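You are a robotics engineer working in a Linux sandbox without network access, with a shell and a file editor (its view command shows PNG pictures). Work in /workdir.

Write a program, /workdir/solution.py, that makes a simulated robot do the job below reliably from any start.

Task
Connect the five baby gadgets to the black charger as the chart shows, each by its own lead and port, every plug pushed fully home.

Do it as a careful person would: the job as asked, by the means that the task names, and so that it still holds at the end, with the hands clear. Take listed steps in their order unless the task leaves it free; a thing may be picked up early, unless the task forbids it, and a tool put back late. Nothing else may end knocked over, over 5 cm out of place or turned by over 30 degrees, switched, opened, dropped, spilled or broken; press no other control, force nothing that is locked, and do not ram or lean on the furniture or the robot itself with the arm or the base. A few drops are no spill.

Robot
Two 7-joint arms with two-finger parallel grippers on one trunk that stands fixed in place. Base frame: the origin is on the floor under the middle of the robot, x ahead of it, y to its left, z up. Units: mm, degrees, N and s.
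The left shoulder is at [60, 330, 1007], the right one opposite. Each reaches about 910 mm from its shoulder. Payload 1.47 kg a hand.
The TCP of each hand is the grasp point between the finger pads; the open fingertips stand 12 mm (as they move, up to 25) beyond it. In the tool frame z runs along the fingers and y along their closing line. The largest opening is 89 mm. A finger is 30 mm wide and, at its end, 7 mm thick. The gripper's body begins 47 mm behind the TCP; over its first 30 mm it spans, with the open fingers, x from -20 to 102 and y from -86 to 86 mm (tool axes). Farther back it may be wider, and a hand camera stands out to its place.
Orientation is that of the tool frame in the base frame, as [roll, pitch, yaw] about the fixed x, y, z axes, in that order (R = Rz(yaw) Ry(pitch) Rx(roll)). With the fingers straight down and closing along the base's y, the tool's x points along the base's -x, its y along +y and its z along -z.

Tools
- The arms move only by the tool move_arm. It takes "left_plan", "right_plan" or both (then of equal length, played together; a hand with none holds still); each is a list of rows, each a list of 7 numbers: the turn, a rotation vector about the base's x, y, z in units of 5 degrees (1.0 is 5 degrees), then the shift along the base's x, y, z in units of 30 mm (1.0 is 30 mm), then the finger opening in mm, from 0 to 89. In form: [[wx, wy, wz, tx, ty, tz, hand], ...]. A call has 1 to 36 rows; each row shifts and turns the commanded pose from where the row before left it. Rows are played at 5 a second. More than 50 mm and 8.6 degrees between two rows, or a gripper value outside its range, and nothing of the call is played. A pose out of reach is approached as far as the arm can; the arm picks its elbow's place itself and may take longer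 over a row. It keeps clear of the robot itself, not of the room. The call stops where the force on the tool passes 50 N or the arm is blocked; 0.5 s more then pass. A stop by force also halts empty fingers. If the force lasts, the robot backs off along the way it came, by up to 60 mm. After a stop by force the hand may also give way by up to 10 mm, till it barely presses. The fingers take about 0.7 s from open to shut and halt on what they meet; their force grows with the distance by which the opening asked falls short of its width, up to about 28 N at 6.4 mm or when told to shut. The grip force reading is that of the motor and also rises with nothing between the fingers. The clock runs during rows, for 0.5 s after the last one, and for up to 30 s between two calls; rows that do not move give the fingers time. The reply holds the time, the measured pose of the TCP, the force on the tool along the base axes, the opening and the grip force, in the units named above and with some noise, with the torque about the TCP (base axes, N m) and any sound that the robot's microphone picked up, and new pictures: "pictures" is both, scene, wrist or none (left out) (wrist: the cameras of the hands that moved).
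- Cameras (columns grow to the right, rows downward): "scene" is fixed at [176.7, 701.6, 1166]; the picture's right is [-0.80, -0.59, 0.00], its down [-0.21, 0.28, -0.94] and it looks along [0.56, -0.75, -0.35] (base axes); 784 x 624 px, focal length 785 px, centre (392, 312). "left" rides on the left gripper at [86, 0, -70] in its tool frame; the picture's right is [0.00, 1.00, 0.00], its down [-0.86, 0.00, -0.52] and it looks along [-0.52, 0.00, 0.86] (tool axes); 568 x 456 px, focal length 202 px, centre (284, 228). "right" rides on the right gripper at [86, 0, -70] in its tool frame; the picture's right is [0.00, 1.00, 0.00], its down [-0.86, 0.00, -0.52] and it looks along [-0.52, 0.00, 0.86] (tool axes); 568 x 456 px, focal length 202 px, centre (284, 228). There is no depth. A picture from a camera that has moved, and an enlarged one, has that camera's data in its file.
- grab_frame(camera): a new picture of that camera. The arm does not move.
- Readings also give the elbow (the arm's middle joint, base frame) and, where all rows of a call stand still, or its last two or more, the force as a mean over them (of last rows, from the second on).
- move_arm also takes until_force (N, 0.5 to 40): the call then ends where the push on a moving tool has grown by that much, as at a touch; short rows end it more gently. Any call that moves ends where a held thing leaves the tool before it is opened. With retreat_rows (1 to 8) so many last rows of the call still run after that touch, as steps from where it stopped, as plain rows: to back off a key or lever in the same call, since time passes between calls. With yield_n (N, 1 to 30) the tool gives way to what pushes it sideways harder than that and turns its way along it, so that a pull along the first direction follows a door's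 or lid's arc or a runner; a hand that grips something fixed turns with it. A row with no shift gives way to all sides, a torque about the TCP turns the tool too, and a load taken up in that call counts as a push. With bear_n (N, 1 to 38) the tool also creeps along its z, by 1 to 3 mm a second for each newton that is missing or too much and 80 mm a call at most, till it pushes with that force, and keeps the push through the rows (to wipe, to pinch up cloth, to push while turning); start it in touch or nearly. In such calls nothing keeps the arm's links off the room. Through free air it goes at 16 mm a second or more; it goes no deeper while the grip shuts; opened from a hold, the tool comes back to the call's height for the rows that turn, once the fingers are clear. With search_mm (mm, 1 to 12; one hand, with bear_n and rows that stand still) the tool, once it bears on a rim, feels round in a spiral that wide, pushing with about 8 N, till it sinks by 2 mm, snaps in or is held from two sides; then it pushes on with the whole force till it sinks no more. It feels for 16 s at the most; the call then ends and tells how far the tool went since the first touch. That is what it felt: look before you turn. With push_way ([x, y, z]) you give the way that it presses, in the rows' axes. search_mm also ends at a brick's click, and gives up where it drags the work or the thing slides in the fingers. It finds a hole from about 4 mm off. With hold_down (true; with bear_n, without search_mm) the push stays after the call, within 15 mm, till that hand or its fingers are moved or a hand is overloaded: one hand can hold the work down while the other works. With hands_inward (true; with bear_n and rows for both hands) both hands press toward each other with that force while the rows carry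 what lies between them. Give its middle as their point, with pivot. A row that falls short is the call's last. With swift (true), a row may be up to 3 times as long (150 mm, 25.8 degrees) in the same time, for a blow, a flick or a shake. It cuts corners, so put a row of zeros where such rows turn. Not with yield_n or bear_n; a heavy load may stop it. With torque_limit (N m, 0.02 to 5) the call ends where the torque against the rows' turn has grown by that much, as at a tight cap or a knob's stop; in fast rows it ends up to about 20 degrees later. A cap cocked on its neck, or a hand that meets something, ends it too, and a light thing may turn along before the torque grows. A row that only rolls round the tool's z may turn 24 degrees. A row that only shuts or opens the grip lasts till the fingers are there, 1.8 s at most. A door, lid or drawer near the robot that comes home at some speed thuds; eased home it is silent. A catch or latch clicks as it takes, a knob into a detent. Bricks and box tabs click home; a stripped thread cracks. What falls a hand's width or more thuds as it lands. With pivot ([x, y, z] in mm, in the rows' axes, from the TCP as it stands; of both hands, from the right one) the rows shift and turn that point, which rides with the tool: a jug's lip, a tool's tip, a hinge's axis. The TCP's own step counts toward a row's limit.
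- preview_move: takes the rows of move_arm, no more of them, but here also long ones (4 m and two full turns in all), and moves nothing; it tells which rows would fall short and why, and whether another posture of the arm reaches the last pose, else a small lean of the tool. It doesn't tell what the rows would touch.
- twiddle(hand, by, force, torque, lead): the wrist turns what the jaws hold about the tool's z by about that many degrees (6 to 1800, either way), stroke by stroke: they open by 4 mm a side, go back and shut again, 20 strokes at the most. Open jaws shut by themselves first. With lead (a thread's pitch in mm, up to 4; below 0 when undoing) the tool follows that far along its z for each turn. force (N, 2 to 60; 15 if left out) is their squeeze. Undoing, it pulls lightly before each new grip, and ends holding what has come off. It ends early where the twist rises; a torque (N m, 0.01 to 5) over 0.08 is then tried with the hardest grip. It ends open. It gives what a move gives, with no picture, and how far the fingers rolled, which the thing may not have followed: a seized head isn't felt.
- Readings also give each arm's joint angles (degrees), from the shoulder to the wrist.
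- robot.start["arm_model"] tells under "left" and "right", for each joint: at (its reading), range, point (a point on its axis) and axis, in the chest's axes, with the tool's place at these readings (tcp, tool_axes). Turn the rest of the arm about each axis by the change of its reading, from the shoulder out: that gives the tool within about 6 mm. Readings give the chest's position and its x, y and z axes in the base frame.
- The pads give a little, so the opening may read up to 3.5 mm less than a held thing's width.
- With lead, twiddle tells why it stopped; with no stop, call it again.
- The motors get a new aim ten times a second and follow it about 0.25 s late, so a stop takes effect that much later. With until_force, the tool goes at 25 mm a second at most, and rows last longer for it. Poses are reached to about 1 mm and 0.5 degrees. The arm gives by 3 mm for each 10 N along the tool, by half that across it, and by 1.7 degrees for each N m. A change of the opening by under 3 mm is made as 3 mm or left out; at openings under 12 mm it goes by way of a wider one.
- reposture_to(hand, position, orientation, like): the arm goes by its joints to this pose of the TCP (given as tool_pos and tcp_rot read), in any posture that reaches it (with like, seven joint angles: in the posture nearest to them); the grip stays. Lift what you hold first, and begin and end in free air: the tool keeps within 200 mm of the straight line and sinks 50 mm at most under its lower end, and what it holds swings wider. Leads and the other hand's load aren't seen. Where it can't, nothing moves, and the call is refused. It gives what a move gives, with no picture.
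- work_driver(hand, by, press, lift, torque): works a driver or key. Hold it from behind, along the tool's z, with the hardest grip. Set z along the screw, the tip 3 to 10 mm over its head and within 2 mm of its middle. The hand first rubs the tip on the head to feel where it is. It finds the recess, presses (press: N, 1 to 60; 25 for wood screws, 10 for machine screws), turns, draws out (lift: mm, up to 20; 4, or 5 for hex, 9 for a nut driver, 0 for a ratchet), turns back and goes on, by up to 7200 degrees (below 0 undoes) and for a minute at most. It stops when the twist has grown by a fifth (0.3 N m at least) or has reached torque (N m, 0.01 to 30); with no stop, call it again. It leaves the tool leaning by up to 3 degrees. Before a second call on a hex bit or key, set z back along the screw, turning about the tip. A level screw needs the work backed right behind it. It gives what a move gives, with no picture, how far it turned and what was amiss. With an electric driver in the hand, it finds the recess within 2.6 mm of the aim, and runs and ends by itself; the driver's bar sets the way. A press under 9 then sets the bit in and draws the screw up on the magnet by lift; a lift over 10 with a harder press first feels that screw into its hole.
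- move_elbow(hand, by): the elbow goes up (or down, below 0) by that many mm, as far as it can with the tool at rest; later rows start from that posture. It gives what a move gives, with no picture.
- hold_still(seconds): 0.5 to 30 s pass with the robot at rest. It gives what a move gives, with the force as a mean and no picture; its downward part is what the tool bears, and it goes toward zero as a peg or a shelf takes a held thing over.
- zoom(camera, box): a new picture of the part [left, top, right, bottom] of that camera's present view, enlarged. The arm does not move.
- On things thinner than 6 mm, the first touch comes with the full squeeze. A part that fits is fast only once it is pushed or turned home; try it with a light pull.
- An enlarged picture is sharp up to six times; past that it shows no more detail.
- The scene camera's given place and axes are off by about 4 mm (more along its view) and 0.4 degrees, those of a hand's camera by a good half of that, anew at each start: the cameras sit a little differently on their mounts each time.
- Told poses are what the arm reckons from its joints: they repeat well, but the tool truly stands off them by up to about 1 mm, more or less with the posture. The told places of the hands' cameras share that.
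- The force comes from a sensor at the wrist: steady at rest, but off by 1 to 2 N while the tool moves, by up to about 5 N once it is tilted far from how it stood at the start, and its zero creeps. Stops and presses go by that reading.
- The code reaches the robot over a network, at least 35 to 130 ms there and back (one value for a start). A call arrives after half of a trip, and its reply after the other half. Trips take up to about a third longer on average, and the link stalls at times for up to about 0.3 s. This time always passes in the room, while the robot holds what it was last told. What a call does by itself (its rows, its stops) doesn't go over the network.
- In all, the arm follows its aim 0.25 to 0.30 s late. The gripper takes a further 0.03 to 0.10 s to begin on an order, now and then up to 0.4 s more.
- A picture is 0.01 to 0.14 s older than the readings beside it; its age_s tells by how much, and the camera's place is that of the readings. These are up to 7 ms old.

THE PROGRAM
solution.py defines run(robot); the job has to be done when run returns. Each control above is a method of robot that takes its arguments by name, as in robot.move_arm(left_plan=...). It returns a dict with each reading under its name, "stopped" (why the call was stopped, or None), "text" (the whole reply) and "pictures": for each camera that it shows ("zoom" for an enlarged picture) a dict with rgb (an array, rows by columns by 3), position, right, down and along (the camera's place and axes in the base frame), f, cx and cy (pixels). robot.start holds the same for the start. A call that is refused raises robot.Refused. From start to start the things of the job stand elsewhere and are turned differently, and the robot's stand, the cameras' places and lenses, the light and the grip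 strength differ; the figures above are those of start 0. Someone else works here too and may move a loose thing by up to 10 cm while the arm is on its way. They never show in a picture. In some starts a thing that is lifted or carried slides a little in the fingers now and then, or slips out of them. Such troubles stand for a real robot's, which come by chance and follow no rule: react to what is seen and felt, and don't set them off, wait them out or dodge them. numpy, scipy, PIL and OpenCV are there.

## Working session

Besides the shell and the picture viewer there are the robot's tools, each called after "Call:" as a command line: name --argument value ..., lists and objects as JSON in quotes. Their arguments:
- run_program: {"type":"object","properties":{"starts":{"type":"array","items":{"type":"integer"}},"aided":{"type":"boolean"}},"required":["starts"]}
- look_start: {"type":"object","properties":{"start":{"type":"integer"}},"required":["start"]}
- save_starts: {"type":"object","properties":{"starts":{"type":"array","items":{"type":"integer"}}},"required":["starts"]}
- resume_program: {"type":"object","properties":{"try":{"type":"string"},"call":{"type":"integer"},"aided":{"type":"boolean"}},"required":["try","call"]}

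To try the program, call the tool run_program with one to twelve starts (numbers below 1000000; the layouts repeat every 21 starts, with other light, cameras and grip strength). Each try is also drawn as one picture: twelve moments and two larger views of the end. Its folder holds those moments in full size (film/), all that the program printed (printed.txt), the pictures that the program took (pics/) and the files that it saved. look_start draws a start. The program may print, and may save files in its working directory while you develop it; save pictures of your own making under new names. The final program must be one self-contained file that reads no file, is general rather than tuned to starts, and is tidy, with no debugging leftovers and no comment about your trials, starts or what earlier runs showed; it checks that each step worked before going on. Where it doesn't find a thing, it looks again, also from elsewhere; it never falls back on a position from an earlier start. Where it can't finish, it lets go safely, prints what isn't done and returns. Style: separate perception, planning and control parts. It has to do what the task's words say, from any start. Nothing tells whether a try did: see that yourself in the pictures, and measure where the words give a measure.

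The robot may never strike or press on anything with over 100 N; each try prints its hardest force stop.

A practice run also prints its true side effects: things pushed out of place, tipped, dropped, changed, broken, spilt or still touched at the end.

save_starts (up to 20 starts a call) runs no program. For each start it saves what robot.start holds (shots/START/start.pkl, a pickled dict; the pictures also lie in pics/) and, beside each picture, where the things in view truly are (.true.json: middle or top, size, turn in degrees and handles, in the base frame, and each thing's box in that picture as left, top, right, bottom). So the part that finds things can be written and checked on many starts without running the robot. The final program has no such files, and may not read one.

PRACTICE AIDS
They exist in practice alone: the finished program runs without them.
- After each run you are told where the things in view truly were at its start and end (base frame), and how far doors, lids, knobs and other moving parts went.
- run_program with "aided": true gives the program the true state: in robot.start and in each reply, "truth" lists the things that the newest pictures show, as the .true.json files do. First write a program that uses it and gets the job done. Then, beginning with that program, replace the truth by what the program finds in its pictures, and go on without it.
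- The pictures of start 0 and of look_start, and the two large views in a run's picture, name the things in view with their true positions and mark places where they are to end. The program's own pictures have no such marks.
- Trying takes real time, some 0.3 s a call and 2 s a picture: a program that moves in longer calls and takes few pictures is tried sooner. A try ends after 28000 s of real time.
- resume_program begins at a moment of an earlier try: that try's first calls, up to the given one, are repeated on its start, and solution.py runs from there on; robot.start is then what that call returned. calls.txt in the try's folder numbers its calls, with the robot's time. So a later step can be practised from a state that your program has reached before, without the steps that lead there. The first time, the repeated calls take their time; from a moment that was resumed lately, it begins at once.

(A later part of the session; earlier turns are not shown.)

```bash
cd /workdir && cat src/p3_planning.py src/p4_control.py
```

```text
# ---------------------------------------------------------------------------------------------
# Planning
# ---------------------------------------------------------------------------------------------

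SHOULDER = np.array([60.0, 330.0])
WRIST_BEHIND_HAND = 245.0
WRIST_REACH = 715.0
CHARGER_HEIGHT = 74.0
GADGET_HEIGHT = 165.0
PLUG_STICKS_OUT = 4.0
CARRY_HEIGHT = 92.0
STAND_OFF = 30.0


@dataclass
class Connection:
    """One plug and the socket that it belongs in."""
    colour: str
    size: str
    socket: Socket
    other_socket: Socket
    home: bool = False
    tries: int = 0

    def __str__(self):
        return f"{self.size} {self.colour} plug"


@dataclass
class Bench:
    """The table's height and the row of sockets, from the robot's left to its right."""
    table: float
    sockets: list

    @property
    def ports(self):
        return [socket for socket in self.sockets if socket.kind == "port"]

    @property
    def gadgets(self):
        return [socket for socket in self.sockets if socket.kind != "port"]

    @property
    def middle(self):
        return (self.sockets[0].position[1] + self.sockets[-1].position[1]) / 2

    @property
    def yaw(self):
        x, y, _ = np.transpose([socket.position for socket in self.sockets])
        return -np.degrees(np.arctan(np.polyfit(y, x, 1)[0]))

    def face(self, y):
        """How far ahead the fronts of the gadgets stand."""
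        x, ys, _ = np.transpose([socket.position for socket in self.sockets[::-1]])
        return np.interp(y, ys, x)

    def clearance(self, points):
        """The least distance by which points stay in front of the gadgets or above them."""
        x, y, z = np.transpose(points)
        over_charger = np.abs(y - self.ports[2].position[1]) < 108
        top = self.table + np.where(over_charger, CHARGER_HEIGHT, GADGET_HEIGHT)
        return np.maximum(self.face(y) - x, z - top).min()


@dataclass
class Grasp:
    pose: np.ndarray
    opening: float
    cost: float
    on_table: bool = True

    def raised(self, by):
        up = frame(yaw=self.pose[3], roll=self.pose[5])[:3, 2]
        return shifted(self.pose, *(by * up))


def assign_sockets(chart, bench):
    """The ten connections that the chart asks for; None if its names can't be told apart."""
    likeness = np.array([[word_likeness(word, socket.label) for socket in bench.gadgets] for _, word in chart])
    rows, columns = linear_sum_assignment(-likeness)
    note("likeness", columns, likeness[rows, columns])  #DEV
    if np.sort(likeness[rows, columns])[1] < 0.6:
        return None
    connections = []
    for (colour, _), port, column in zip(chart, bench.ports, columns):
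        gadget = bench.gadgets[column]
        connections += [Connection(colour, "large", port, gadget), Connection(colour, "small", gadget, port)]
    return connections


def hand_hull(opening):
    """The outermost points of a hand, in its own frame."""
    half = opening / 2
    profile = [(15, half + 7, -25), (15, half + 18, 20), (12, half + 28, 28), (12, half + 37, 35),
               (12, 0.5 * half + 50, 38), (12, 0.6 * half + 57, 41), (20, 53, 47), (20, 53, 110)]
    points = [(fore * x, side * y, z) for x, y, z in profile for fore in (1, -1) for side in (1, -1)]
    return np.array(points + [(x, side * 20, z) for x, z in ((58, 80), (-108, 63)) for side in (1, -1)], float)


def pose_around(plug, opening, tilt, lean, aside, floor):
    """The hand's pose with the plug between its fingers and their lowest corner at floor."""
    turn = frame(tilt=tilt)
    front = transform(turn, (FINGER_HALF_WIDTH, 0, -FINGER_REACH))
    offset = frame(PLUG_LENGTH / 2 - PLUG_STICKS_OUT - front[0], aside, -front[2], tilt=tilt)
    hand = frame(*plug) @ frame(roll=lean) @ offset
    lowest = transform(hand, hand_hull(opening)[:4])[:, 2].min()
    up = (frame(*plug) @ frame(roll=lean))[:3, 2]
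    return shifted(pose_of(hand, plug[3]), *(up * (floor - lowest) / up[2]))


def plan_grasp(plug, width, tilt, bench, cables):
    """The best way to put the fingers round a plug, clear of the gadgets and of other cables."""
    options = []
    for lean in (0, 4, -4, 8, -8, 12, -12, 16, -16, 20, -20, 25, -25, 30, -30):
        for play, aside in ((12, 0), (8, 0), (5, 0), (10, 3), (10, -3)):
            for raised in (False, True):
                opening = width + play + 6 * abs(np.sin(np.radians(lean)))
                pose = pose_around(plug, opening, tilt, lean, aside, bench.table + 0.7 + raised * CABLE_THICKNESS)
                hand = frame(*pose)
                if bench.clearance(transform(hand, hand_hull(opening))) < 2.5:
                    continue
                x, y, z = transform(np.linalg.inv(hand), cables).T
                under = (np.abs(x) < FINGER_HALF_WIDTH + 1) & (np.abs(y) < opening / 2 + FINGER_THICKNESS + 1)
                trapped = np.sum(under & (z > -FINGER_REACH - 0.2))
                cost = 0.25 * abs(lean) + 0.15 * (12 - play + 2 * abs(aside)) + 4 * raised + min(0.5 * trapped, 12)
                options.append(Grasp(pose, opening, cost, not raised))
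    return min(options, key=lambda grasp: grasp.cost, default=None)


def foreign_cables(table_map, colour, plug):
    """Points on the tops of all cables near a plug, save the plug itself and its own tail."""
    tops = []
    for other in LEAD_COLOURS:
        points = table_map.points(other)
        points = np.column_stack([points, np.full(len(points), table_map.table + CABLE_THICKNESS)])
        x, y, _ = transform(np.linalg.inv(frame(*plug[:4])), points).T
        own = (other == colour) & (np.abs(y) < 14)
        tops.append(points[(np.hypot(x, y) < 50) & ~own])
    return np.concatenate(tops)


def plug_in_socket(socket, yaw, gap):
    """The frame of a plug that is lined up with the socket, with that gap before its body."""
    return frame(*socket.position, yaw) @ frame(-PLUG_LENGTH / 2 - gap)


def unwound_yaw(connection, yaw):
    """The plug's yaw, counted so that turning it to zero lays its cable in a plain bow."""
    side = np.sign(connection.socket.position[1] - connection.other_socket.position[1])
    return unwrap(yaw, 45 * side)


def strain(side, pose):
    """How hard an arm finds a pose: 0 where it is easy, about 1 and more at its limits."""
    wrist = transform(frame(*pose), (0, 0, WRIST_BEHIND_HAND))[:2] - SHOULDER * [1, side]
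    last_joint = side * (pose[3] - np.degrees(np.arctan2(wrist[1], wrist[0]))) - 180
    return max(np.linalg.norm(wrist) - WRIST_REACH + 50, 0) / 50 + max(abs(last_joint) - 170, 0) / 40


def ways_to_reach(poses):
    """(side, whole turns added to each yaw) for doing these poses in a row, the easiest first."""
    ways = [(sum(strain(side, shifted(pose, yaw=turn)) for pose in poses)
             - 1e-4 * side * np.mean([pose[1] for pose in poses]), side, turn)
            for side in (1, -1) for turn in (-360, 0, 360)]
    return [(side, turn) for cost, side, turn in sorted(ways) if cost < 2 * len(poses)]


def carry_path(grasp, goal, bench):
    """From a grasp up, over what is plugged in already, and down to the goal before a socket."""
    height = bench.table + CARRY_HEIGHT
    lifted = grasp.raised(25)
    high = np.array([min(lifted[0], bench.face(lifted[1]) - 80), lifted[1], height, *lifted[3:]])
    return [lifted, high, np.array([goal[0] - 10, goal[1], height, *goal[3:]]), goal]


# ---------------------------------------------------------------------------------------------
# Control
# ---------------------------------------------------------------------------------------------

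# The most that a row shifts and turns.
BRISK, CAREFUL, SLOW, CREEP, ROUGH_PREVIEW = (42, 8.2), (24, 7), (6, 3), (2, 1), (120, 45)
ROWS_PER_CALL = 36


def rows_between(start, end, opening, count):
    frames = [frame(*pose) for pose in np.linspace(start, end, count + 1)]
    return [[*(Rotation.from_matrix(b[:3, :3] @ a[:3, :3].T).as_rotvec(degrees=True) / 5).tolist(),
             *((b[:3, 3] - a[:3, 3]) / 30).tolist(), float(opening)] for a, b in zip(frames, frames[1:])]


def row_count(start, end, pace):
    change = np.subtract(end, start)
    return int(max(1, np.ceil(np.linalg.norm(change[:3]) / pace[0]), np.ceil(np.abs(change[3:]).sum() / pace[1])))


class Arm:
    """One arm with its gripper and camera."""

    def __init__(self, robot, name):
        self.robot, self.name = robot, name
        self.side = 1 if name == "left" else -1
        self.correction = np.eye(4)
        self.opening = WIDE_OPEN
        self.reply = robot.start
        self.pose = np.zeros(6)
        self.take_bearing()

    def read(self, quantity):
        return np.array(self.reply[f"{self.name}_{quantity}"], float)

    def measured(self, near_yaw):
        matrix = frame(*self.read("tool_pos"))
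        matrix[:3, :3] = Rotation.from_euler("xyz", self.read("tcp_rot"), degrees=True).as_matrix() @ TOOL_TO_HAND
        return pose_of(matrix, near_yaw)

    def take_bearing(self):
        """Sets the pose from the readings, with the yaw counted as the last joint is wound."""
        self.pose = self.measured(self.side * (self.read("joint angles")[6] + 180))

    def rows(self, path, pace, opening):
        rows = []
        for start, end in zip([self.pose, *path], path):
            rows += rows_between(start, end, opening, row_count(start, end, pace))
        return rows

    def still_rows(self, count):
        return [[0.0] * 6 + [float(self.opening)]] * count

    def arrived(self, goal):
        """Takes over the outcome of a move to the goal; tells whether the hand got there."""
        off = np.abs(self.measured(goal[3]) - goal)
        if self.reply["stopped"] or off[:3].max() > 4 or off[3:].max() > 3:
            note("  short", self.name, np.array(goal), self.measured(goal[3]), self.reply["stopped"], self.read("ft_force"), self.read("joint angles"))  #DEV
            self.take_bearing()
            return False
        self.pose = np.array(goal, float)
        return True

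    def play(self, rows, **options):
        for first in range(0, len(rows), ROWS_PER_CALL):
            self.reply = self.robot.move_arm(**{f"{self.name}_plan": rows[first:first + ROWS_PER_CALL]}, **options)
            if self.reply["stopped"]:
                break

    def move(self, *path, pace=BRISK, opening=None, settle=0):
        self.opening = self.opening if opening is None else opening
        self.play(self.rows(path, pace, self.opening) + self.still_rows(settle))
        if not self.arrived(path[-1]):
            raise Setback(f"the {self.name} hand did not get where it should")

    def feel(self, goal, force, pace):
        """Moves toward the goal till something pushes back; tells whether anything did."""
        self.play(self.rows([goal], pace, self.opening), until_force=force)
        return not self.arrived(goal)

    def grip(self, opening):
        self.opening = opening
        self.play(self.still_rows(2))
        return float(self.read("grip_width"))

    def can_follow(self, *path):
        rows = self.rows(path, ROUGH_PREVIEW, self.opening)
        try:
            text = self.robot.preview_move(**{f"{self.name}_plan": rows})["text"]
        except self.robot.Refused as refusal:
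            note("  preview refused", refusal)  #DEV
            return False
        if "fall short" in text: note("  preview", self.name, text[:260])  #DEV
        return "fall short" not in text

    def reposture(self, pose):
        """Goes to the pose by the joints, into the plain posture with the elbow up."""
        hand = frame(*pose)
        wrist = transform(hand, (0, 0, WRIST_BEHIND_HAND))[:2] - SHOULDER * [1, self.side]
        inward = -self.side * np.degrees(np.arctan2(wrist[1], wrist[0]))
        like = [inward + 10, 20, -10, 105, 0, 55, np.clip(self.side * pose[3] + inward - 180, -170, 170)]
        orientation = Rotation.from_matrix(hand[:3, :3] @ TOOL_TO_HAND).as_euler("xyz", degrees=True)
        try:
            self.reply = self.robot.reposture_to(hand=self.name, position=[float(v) for v in pose[:3]],
                                                 orientation=orientation.tolist(), like=[float(v) for v in like])
        except self.robot.Refused as refusal:
            note("  reposture refused", refusal)  #DEV
            return False
        note("  reposture", self.name, self.read("joint angles"), self.reply["t"])  #DEV
        self.take_bearing()
        return True

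    def look(self, point=None, zoom=1.0):
        """A picture from the hand's camera, enlarged about a point of the room."""
        if point is None:
            picture = self.robot.grab_frame(camera=self.name)["pictures"][self.name]
        else:
            whole = self.robot.start["pictures"][self.name]
            camera = frame(*self.pose) @ self.correction @ CAMERA_MOUNT
            middle = View(None, camera, None, whole["f"], np.array([whole["cx"], whole["cy"]])).project(point)
            half = PICTURE_SIZE / zoom / 2
            middle = np.clip(middle, half, PICTURE_SIZE - half)
            box = [int(round(edge)) for edge in (*(middle - half), *(middle + half))]
            picture = self.robot.zoom(camera=self.name, box=box)["pictures"]["zoom"]
        return View.from_picture(picture, self.correction)

    def look_closely(self, point, zoom):
        """As look, for a hand at rest, whose pose is then taken from the picture's data."""
        view = self.look(point, zoom)
        note("    off", pose_of(view.hand, self.pose[3]) - self.pose)  #DEV
        self.pose = pose_of(view.hand, self.pose[3])
        return view


def move_together(goals, settle=0):
    """Moves each arm of {arm: pose} at once; gives the arms that did not arrive."""
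    count = max(row_count(arm.pose, goal, BRISK) for arm, goal in goals.items())
    plans = {arm: rows_between(arm.pose, goal, arm.opening, count) + arm.still_rows(settle)
             for arm, goal in goals.items()}
    robot = next(iter(goals)).robot
    for first in range(0, count + settle, ROWS_PER_CALL):
        reply = robot.move_arm(**{f"{arm.name}_plan": rows[first:first + ROWS_PER_CALL] for arm, rows in plans.items()})
        if reply["stopped"]:
            break
    for arm in goals:
        arm.reply = reply
    return [arm for arm, goal in goals.items() if not arm.arrived(goal)]
```

```bash
cd /workdir && cat src/p5_job.py src/devtail.py build.py dev.py show.py
```

```text
# ---------------------------------------------------------------------------------------------
# The job
# ---------------------------------------------------------------------------------------------

class Job:
    def __init__(self, robot):
        self.robot = robot
        self.arms = {1: Arm(robot, "left"), -1: Arm(robot, "right")}
        self.bench = None
        self.connections = []

    # Getting to know the table

    def place_hands(self, poses, settle=0):
        """Brings the hands of {side: pose} to these poses in free air, however their yaw is wound."""
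        goals = {}
        for side, pose in poses.items():
            arm = self.arms[side]
            goal = shifted(pose, yaw=unwrap(pose[3], arm.pose[3]) - pose[3])
            goals[arm] = goal if strain(side, goal) < 0.6 else np.array(pose, float)
        for arm in move_together(goals, settle):
            if not arm.reposture(poses[arm.side]):
                raise Setback(f"the {arm.name} hand can't reach its lookout")

    def get_bearings(self):
        """Checks the cameras against the fingers and finds the height of the table."""
        height = min(arm.pose[2] for arm in self.arms.values()) - 40
        unchecked, table = list(self.arms.values()), None
        for ahead, aside in ((550, 210), (510, 150), (590, 270), (550, 100)):
            for side, arm in self.arms.items():
                arm.reposture(np.array([ahead, side * aside, height, 0, -20, 0]))
            self.place_hands({side: (ahead, side * aside, height, 0, -20, 0) for side in self.arms}, settle=1)
            for arm in list(unchecked):
                view = arm.look(transform(frame(*arm.pose), (0, 0, 5)), 2.25)
                correction = camera_correction(view, float(arm.read("grip_width")))
                note("correction", arm.name, None if correction is None else pose_of(correction)); dump("cal", view=view, op=arm.read("grip_width"))  #DEV
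                if correction is not None:
                    arm.correction = correction
                    unchecked.remove(arm)
            table = table_height(*(arm.look() for arm in self.arms.values()))
            note("table", table)  #DEV
            if table is not None and not unchecked:
                return table
        raise Setback("the leads or the fingers could not be made out")

    def scan_row(self, table, ahead, middle):
        """Finds all ten sockets from a few places along the row."""
        for back, shift in ((0, 0), (35, 40), (-25, -40)):
            views = []
            for step in (-140, 0, 140):
                self.place_hands({side: (ahead - 115 - back, middle + shift + side * 210 + step, table + 190, 0, 12, 0)
                                  for side in self.arms}, settle=1)
                views += [arm.look((ahead, arm.pose[1], table + 10), 2.0) for arm in self.arms.values()]
            sockets = find_sockets(views, table)
            note("sockets", *[(k.kind[0], k.position.round(1).tolist()) for k in sockets]); dump("row", views=views, table=table)  #DEV
            bench = Bench(table, sockets)
            if len(bench.ports) == 5 and len(bench.gadgets) == 5:
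                bench.table = np.mean([socket.position[2] for socket in sockets]) - SOCKET_HEIGHT
                return bench
            if sockets:
                ahead = np.median([socket.position[0] for socket in sockets])
        raise Setback("not all sockets were found")

    def make_room(self, arm, poses):
        """Moves the other hand out of the way of these poses."""
        other = self.arms[-arm.side]
        nearest = max(other.side * pose[1] for pose in poses)
        if other.side * other.pose[1] < nearest + 290:
            self.place_hands({other.side: self.lookout(other.side, other.side * (nearest + 300))})

    def lookout(self, side, y=None):
        y = self.bench.middle + side * 250 if y is None else y
        return np.array([self.bench.face(y) - 50, y, self.bench.table + 230, 0, -5, 0])

    def seat(self, socket):
        """Slides a gadget, or the charger, back till it stands square against the rail."""
        x, y, _ = socket.position
        arm = self.arms[1 if y > 0 else -1]
        before = np.array([x - 42, y, self.bench.table + 49, unwrap(0, arm.pose[3]), 25, 0])
        above = shifted(before, x=-25, z=40)
        self.make_room(arm, [before])
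        arm.move(shifted(above, z=max(arm.pose[2] - above[2] - 60, 0)), above, before, opening=40)
        seated = arm.feel(shifted(before, x=70), 11, (4, 1))
        note("  seat", socket.position, seated, arm.pose, arm.read("ft_force"), arm.reply["t"])  #DEV
        arm.move(shifted(arm.pose, x=-12), above)
        return seated

    def seat_all(self):
        things = sorted([self.bench.ports[2], *self.bench.gadgets], key=lambda socket: -socket.position[1])
        for side, arm in self.arms.items():
            for socket in things[::-side]:
                if side == (1 if socket.position[1] > 0 else -1):
                    self.seat(socket)
            arm.move(shifted(arm.pose, z=100), opening=WIDE_OPEN)

    def read_connections(self):
        arm, bench = self.arms[1], self.bench
        y = bench.ports[2].position[1]
        for aside, up, tilt in ((70, 330, 42), (130, 350, 45), (20, 310, 48)):
            pose = np.array([bench.face(y) - 75, y + aside, bench.table + up, 0, tilt, 0])
            self.make_room(arm, [pose])
            self.place_hands({1: pose})
            view = arm.look((bench.face(y) + 190, y, bench.table + 220), 2.0)
            dump("chart", view=view)  #DEV
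            chart = read_chart(view)
            connections = chart and assign_sockets(chart, bench)
            if connections:
                return connections
        raise Setback("the chart could not be read")

    def survey(self):
        """Maps the leads on the table and matches the loose plugs to the open connections."""
        bench = self.bench
        self.place_hands({side: self.lookout(side) for side in self.arms})
        views = [arm.look((bench.face(arm.pose[1]) - 120, arm.pose[1] + aside, bench.table), 2.4)
                 for arm in self.arms.values() for aside in (-150, 150)]
        face = bench.face(bench.middle)
        table_map = TableMap(views, bench.table, (face - 260, bench.middle - 560), (face - 4, bench.middle + 560))
        loose = []
        for colour in LEAD_COLOURS:
            waiting = [c for c in self.connections if c.colour == colour and not c.home]
            plugged = [c.socket for c in self.connections if c.colour == colour and c.home]
            seen = [s for s in table_map.plugs(colour) if not any(table_map.shadows(s, k.position - [14, 0, 0]) for k in plugged)]
            seen.sort(key=lambda sighting: -sighting.breadth)
            loose += zip(waiting, seen)
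        note("survey", *[f"{c.size[0]}{c.colour[0]}{s.pose[[0, 1, 3]].round().tolist()}" for c, s in loose]); dump("survey", views=views, bench=bench, connections=self.connections)  #DEV
        return table_map, loose

    # One plug

    def choose_arm(self, path):
        for side, turn in ways_to_reach(path[1:]):
            arm = self.arms[side]
            wound = [shifted(pose, yaw=turn) for pose in path]
            self.make_room(arm, wound)
            if arm.can_follow(*wound):
                return arm, turn
        raise Setback("neither arm reaches")

    def pick(self, connection, sighting, table_map):
        bench, colour = self.bench, connection.colour
        tilt = 10 if connection.size == "large" else 15
        plug = sighting.pose.copy()
        plug[3] = unwound_yaw(connection, plug[3])
        width = PLUG_WIDTH[connection.size]
        grasp = plan_grasp(plug, width, tilt, bench, foreign_cables(table_map, colour, plug))
        if grasp is None:
            raise Setback("no room for the hand")
        held = np.linalg.inv(frame(*grasp.pose)) @ frame(*plug)
        goal = pose_of(plug_in_socket(connection.socket, bench.yaw, STAND_OFF + 10) @ np.linalg.inv(held))
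        arm, turn = self.choose_arm([grasp.raised(170), grasp.pose, *carry_path(grasp, goal, bench), shifted(goal, x=STAND_OFF + 14)])
        note("pick", connection, arm.name, turn, grasp)  #DEV
        plug[3] += turn
        grasp.pose[3] += turn
        arm.move(shifted(grasp.raised(110), z=60), grasp.raised(110), opening=50, settle=1)
        views = [arm.look(plug[:3], 3.6)]
        near = TableMap(views, bench.table, plug[:2] - 60, np.minimum(plug[:2] + 60, (bench.face(plug[1]) - 3, np.inf)))
        seen = [s for s in near.plugs(colour) if np.linalg.norm(s.pose[:2] - plug[:2]) < 25]
        if not seen:
            dump("lost", views=views, plug=plug, colour=colour, bench=bench)  #DEV
            raise Setback("the plug is no longer there")
        sighting = seen[0]
        sighting.pose[3] = unwrap(sighting.pose[3], plug[3], 180)
        for last in (False, True):
            fits = fit_lying_plug(views, sighting, PLUG_WIDTH)
            note("  fits", *[f"{s:.2f} {z} {r} {p.round(1).tolist()}" for s, z, r, p in fits[:2]]); dump("lying", views=views, sighting=sighting, bench=bench, fits=fits)  #DEV
            support, size, roll, plug = fits[0]
            width = PLUG_THICKNESS if roll else PLUG_WIDTH[size]
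            grasp = plan_grasp(plug, width, tilt, bench, foreign_cables(near, colour, plug))
            if grasp is None:
                raise Setback("no room for the hand")
            if not last:
                arm.move(grasp.raised(22), opening=grasp.opening + 6, settle=2)
                views.append(arm.look_closely(plug[:3], 6.0))
        if size != connection.size or (roll and connection.socket.kind != "round"):
            raise Setback(f"the plug is {size} with roll {roll}")
        arm.move(grasp.raised(16), opening=grasp.opening, pace=CAREFUL)
        arm.move(grasp.raised(6), pace=SLOW)
        if grasp.on_table:
            touched = arm.feel(grasp.raised(-3), 4, CREEP)
            note("  touch", touched, arm.pose[2] - grasp.pose[2], arm.read("ft_force"), grasp)  #DEV
            arm.move(shifted(arm.pose, z=0.6), pace=CREEP)
        else:
            touched = arm.feel(grasp.pose, 4, CREEP)
            note("  high", touched, arm.pose[2] - grasp.pose[2], arm.read("ft_force"), grasp)  #DEV
        closed = arm.grip(0.0)
        view = arm.look_closely(plug[:3], 6.0)
        outline = turned_outline(plug_outline(size), roll)
        before = pose_of(np.linalg.inv(view.hand) @ frame(*plug))
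        expected = before * [1, 0, 1, 0, 1, 0.5]
        held, support = fit_outline(outline, [view.from_hand()], [colour_field(view, colour)], expected, (0.6, 1, 0.8, 2, 1.5, 8), (2.5, 1.5, 1, 0.7))
        note("  grip", closed, width, "before", before, "held", held, support, arm.reply["t"]); dump("grip", view=view, colour=colour, size=size, roll=roll, before=before, closed=closed)  #DEV
        if not -1.5 < closed - width < 2.8:
            arm.grip(grasp.opening + 4)
            raise Setback("the fingers did not close on the plug alone")
        return arm, grasp, outline, held, turn

    def line_up(self, arm, connection, outline, held):
        socket = connection.socket
        plug = transform(frame(*arm.pose), held[:3])
        view = arm.look_closely(0.6 * plug + 0.4 * socket.position, 4.6)
        now, support = fit_outline(outline, [view.from_hand()], [colour_field(view, connection.colour)], held, (1, 0.5, 1, 1, 2, 4), (3, 2, 1, 0.7))
        found, clear = fit_outline(socket_outline(socket.kind), [view], [darkness_field(view)], (*socket.position, self.bench.yaw, 0, 0), (0.05, 3, 2, 0.05, 0.05, 0.05), (2.5, 1.5, 0.8, 0.6))
        note("  line up", now - held, round(support, 2), "socket", found[:3] - socket.position, round(clear, 2), arm.read("grip_width"), arm.read("ft_force")); dump("front", view=view, connection=connection, held=held, now=now, found=found)  #DEV
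        return now, Socket(found[:3], socket.kind)

    def connect(self, connection, sighting, table_map):
        bench = self.bench
        arm, grasp, outline, held, turn = self.pick(connection, sighting, table_map)
        tip = TIP_LENGTH[connection.socket.kind]

        def hand_for(socket, gap):
            return pose_of(plug_in_socket(socket, bench.yaw, gap) @ np.linalg.inv(frame(*held)), turn)

        arm.move(*carry_path(grasp, hand_for(connection.socket, tip + STAND_OFF), bench), pace=CAREFUL, settle=2)
        held, socket = self.line_up(arm, connection, outline, held)
        arm.move(hand_for(socket, tip + 2), pace=SLOW, settle=1)
        mark("before push")  #DEV
        way = frame(yaw=bench.yaw)[:3, 0]
        arm.play(arm.still_rows(10), bear_n=24, search_mm=4, push_way=way.tolist())
        note("  push", arm.measured(turn) - hand_for(socket, 0), arm.read("ft_force"), arm.read("grip_width"), extra(arm.reply))  #DEV
        connection.home = "snap" in arm.reply["text"]
        arm.take_bearing()
        dump("in", view=arm.look(socket.position - [14, 0, 0], 6.0), connection=connection, held=held, socket=socket)  #DEV
        arm.grip(float(arm.read("grip_width")) + 8)
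        arm.move(pose_of(frame(*arm.pose) @ frame(z=25), turn), pace=CAREFUL, settle=1)
        dump("out", view=arm.look(socket.position - [14, 0, 0], 6.0), connection=connection, socket=socket)  #DEV
        arm.move(shifted(arm.pose, x=-20, z=80))
        connection.home = True

    def prepare(self):
        table = self.get_bearings()
        self.bench = self.scan_row(table, 690, 0)
        self.seat_all()
        self.bench = self.scan_row(self.bench.table, max(s.position[0] for s in self.bench.sockets), self.bench.middle)
        self.connections = self.read_connections()

    def work(self):
        while True:
            checkpoint(self)  #DEV
            table_map, loose = self.survey()
            loose = [(c, s) for c, s in loose if c.tries < 2]
            if not loose:
                break
            order = ["ly", "lr", "sy", "sr", "sb", "lb", "sg", "lg", "sp", "lp"]  #DEV
            connection, sighting = min(loose, key=lambda pair: (pair[0].tries, order.index(pair[0].size[0] + pair[0].colour[0])))
            connection.tries += 1
            try:
                self.connect(connection, sighting, table_map)
            except Setback as setback:
                print(f"{connection}: {setback}")
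                for arm in self.arms.values():
                    if arm.pose[2] < self.bench.table + 150:
                        arm.grip(max(30, arm.opening))
                        arm.move(shifted(arm.pose, x=-15, z=110))
            for arm in self.arms.values():
                arm.opening = WIDE_OPEN


def run(robot):
    job = Job(robot)
    if not restore(job):  #DEV
        job.prepare()
    job.work()


import pickle as _pk, io as _io, sys as _sys, base64 as _b64, traceback as _tb
np.set_printoptions(suppress=True, linewidth=250, precision=1)
_S = dict(n=0, calls=0, t=0)
def _plain(o):
    if isinstance(o, (list, tuple)): return [_plain(x) for x in o]
    if isinstance(o, dict): return {k: _plain(v) for k, v in o.items()}
    if isinstance(o, View): return dict(_c='View', **{**vars(o), 'rgb': cv2.imencode('.png', o.rgb, [cv2.IMWRITE_PNG_COMPRESSION, 1])[1]})
    if hasattr(o, '__dataclass_fields__'): return dict(_c=type(o).__name__, **_plain(vars(o)))
    return o
def note(*a):
    with open('log.txt', 'a') as f: print(f"[{_S['calls']} {_S['t']:.0f}s]", *[round(x, 2) if isinstance(x, float) else x for x in a], file=f)
def mark(s): note('  @', s)
def dump(name, **k):
    _S['n'] += 1; _pk.dump(_plain(k), open('d%03d_%s.pkl' % (_S['n'], name), 'wb')); note('    dump', _S['n'], name)
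def extra(r): return [x for x in r['text'].split('\n') if not x.startswith(('left_', 'right_', 'chest', 't:'))]
def _state(job):
    ix = lambda k: [i for i, s in enumerate(job.bench.sockets) if s is k][0]
    return dict(corr={s: a.correction.tolist() for s, a in job.arms.items()}, table=float(job.bench.table), sockets=[(s.position.tolist(), s.kind) for s in job.bench.sockets],
                conn=[(c.colour, c.size, ix(c.socket), ix(c.other_socket), c.home, c.tries) for c in job.connections])
def checkpoint(job):
    with open('states.txt', 'a') as f: print(_S['calls'], repr(_state(job)), file=f)
    note('== checkpoint')
def restore(job):
    if RESUME is None: return False
    for s, c in RESUME['corr'].items(): job.arms[s].correction = np.array(c)
    job.bench = Bench(RESUME['table'], [Socket(np.array(p), k) for p, k in RESUME['sockets']]); so = job.bench.sockets
    job.connections = [Connection(c, z, so[i], so[j], h, 0) for c, z, i, j, h, t in RESUME['conn']]
    return True
class _Proxy:
    def __init__(s, r): s._r = r; s.start = dict(r.start); s.Refused = r.Refused
    def __getattr__(s, n):
        f = getattr(s._r, n)
        def g(**k):
            try: r = f(**k)
            finally: _S['calls'] += 1
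            _S['t'] = r.get('t', _S['t']) or _S['t']
            if 'heard' in r.get('text', ''): note('  HEARD', [x for x in r['text'].split('\n') if 'heard' in x])
            return r
        return g
_run = run
_print = print
def print(*a, **k):
    if 'file' not in k: note('PRINT', *a)
    _print(*a, **k)
def run(robot):
    p = _Proxy(robot)
    if RESUME is not None:
        p.start['pictures'] = {h: dict(f=202.2, cx=284.0, cy=228.0) for h in ('left', 'right')}
        if 'left_tool_pos' not in p.start: p.start.update({k: v for k, v in robot.hold_still(seconds=0.5).items() if k != 'pictures'})
    try: _run(p)
    except Exception:
        note(_tb.format_exc()); raise
import sys,glob,re
core=''.join(open(f).read() for f in sorted(glob.glob('src/p[0-9]*.py')))
a=sys.argv[1:]
if a and a[0]=='final':
    out=''.join(l for l in core.splitlines(True) if not l.rstrip().endswith('#DEV'))
else:
    res='None'
    if len(a)>=2:
        res=[l for l in open(f'runs/{a[0]}/states.txt') if l.split()[0]==a[1]][0].split(' ',1)[1]
    out=core+open('src/devtail.py').read()+f'\nRESUME={res}\n'
    if len(a)>=3: out+=open(a[2]).read()
compile(out,'solution.py','exec'); open('solution.py','w').write(out); print(len(out.splitlines()),'lines')
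from util import L,glob,bgr,mont
import json,time,pickle
import sys
for _f in sorted(glob.glob('src/p[0-9]*.py')): exec(compile(open(_f).read(),_f,'exec'))
np.set_printoptions(suppress=True,linewidth=170,precision=2)
def truth(s):
    T={}
    for f in glob.glob(f'shots/{s%21}/pics/*.true.json'):
        for t in json.load(open(f))['things']: T[t['name']]=t
    return T
PAL=dict(red=(0,0,255),yellow=(0,255,255),green=(0,255,0),blue=(255,80,0),purple=(255,0,255))
def drawmap(m,k=1):
    a=np.ascontiguousarray(m.rgb[...,::-1].astype(np.uint8)); b=np.zeros_like(a)
    for c in PAL: b[m.masks[c]]=PAL[c]
    b=cv2.resize(b,None,fx=k,fy=k,interpolation=0); a=cv2.resize(a,None,fx=k,fy=k)
    for c in PAL:
        for s in m.plugs(c):
            u=(s.pose[:2]-m.origin)[::-1]*k; d=np.array([np.sin(np.radians(s.pose[3])),np.cos(np.radians(s.pose[3]))])*25*k
            cv2.arrowedLine(b,tuple(u.astype(int)),tuple((u+d).astype(int)),(255,255,255),1)
    return a[::-1,::-1].copy(),b[::-1,::-1].copy()
def note(*a): pass
def _un(o):
    if isinstance(o,list): return [_un(x) for x in o]
    if isinstance(o,dict):
        d={k:_un(v) for k,v in o.items() if k!='_c'}
        if o.get('_c')=='View': d['rgb']=cv2.imdecode(d['rgb'],1)
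        if '_c' in o:
            x=object.__new__(globals()[o['_c']]); vars(x).update(d); return x
        return d
    return o
def D(run,n=None):
    if n is not None: run=glob.glob(f'runs/{run}*/d{n:03d}_*.pkl')[0]
    return _un(L(run))
def up(v,gamma=1):
    im=v.rgb[::-1,::-1,::-1].copy()
    return im if gamma==1 else (255*(im/255.)**gamma).astype(np.uint8)
def overlay(v,edges,pose,col=(255,255,255),im=None):
    im=up(v,0.75) if im is None else im
    B=frame(*pose); P=edges(transform(np.linalg.inv(B),v.eye))[0]
    for u in PICTURE_SIZE-v.project(transform(B,P))-0.5: cv2.circle(im,tuple(np.round(u*16).astype(int)),14,col,-1,cv2.LINE_AA,4)
    return im
exec(open('dev.py').read())
def surveys(run,cols=2,out='v/a.png',k=0.85,pick=None):
    ims=[];lb=[]
    for i,f in enumerate(sorted(glob.glob(f'runs/{run}*/d*_survey.pkl'))):
        if pick is not None and i not in pick: continue
        d=D(f); b=d['bench']; face=b.face(b.middle)
        m=TableMap(d['views'],b.table,(face-260,b.middle-480),(face+25,b.middle+480))
        ims.append(np.clip(m.rgb[::-1,::-1,::-1],0,255).astype(np.uint8)); lb.append(f.split('/')[-1][:4])
    mont(ims,cols,out,k,lb)
if __name__=='__main__':
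    surveys(sys.argv[1],pick=eval(sys.argv[2]) if len(sys.argv)>2 else None)
```

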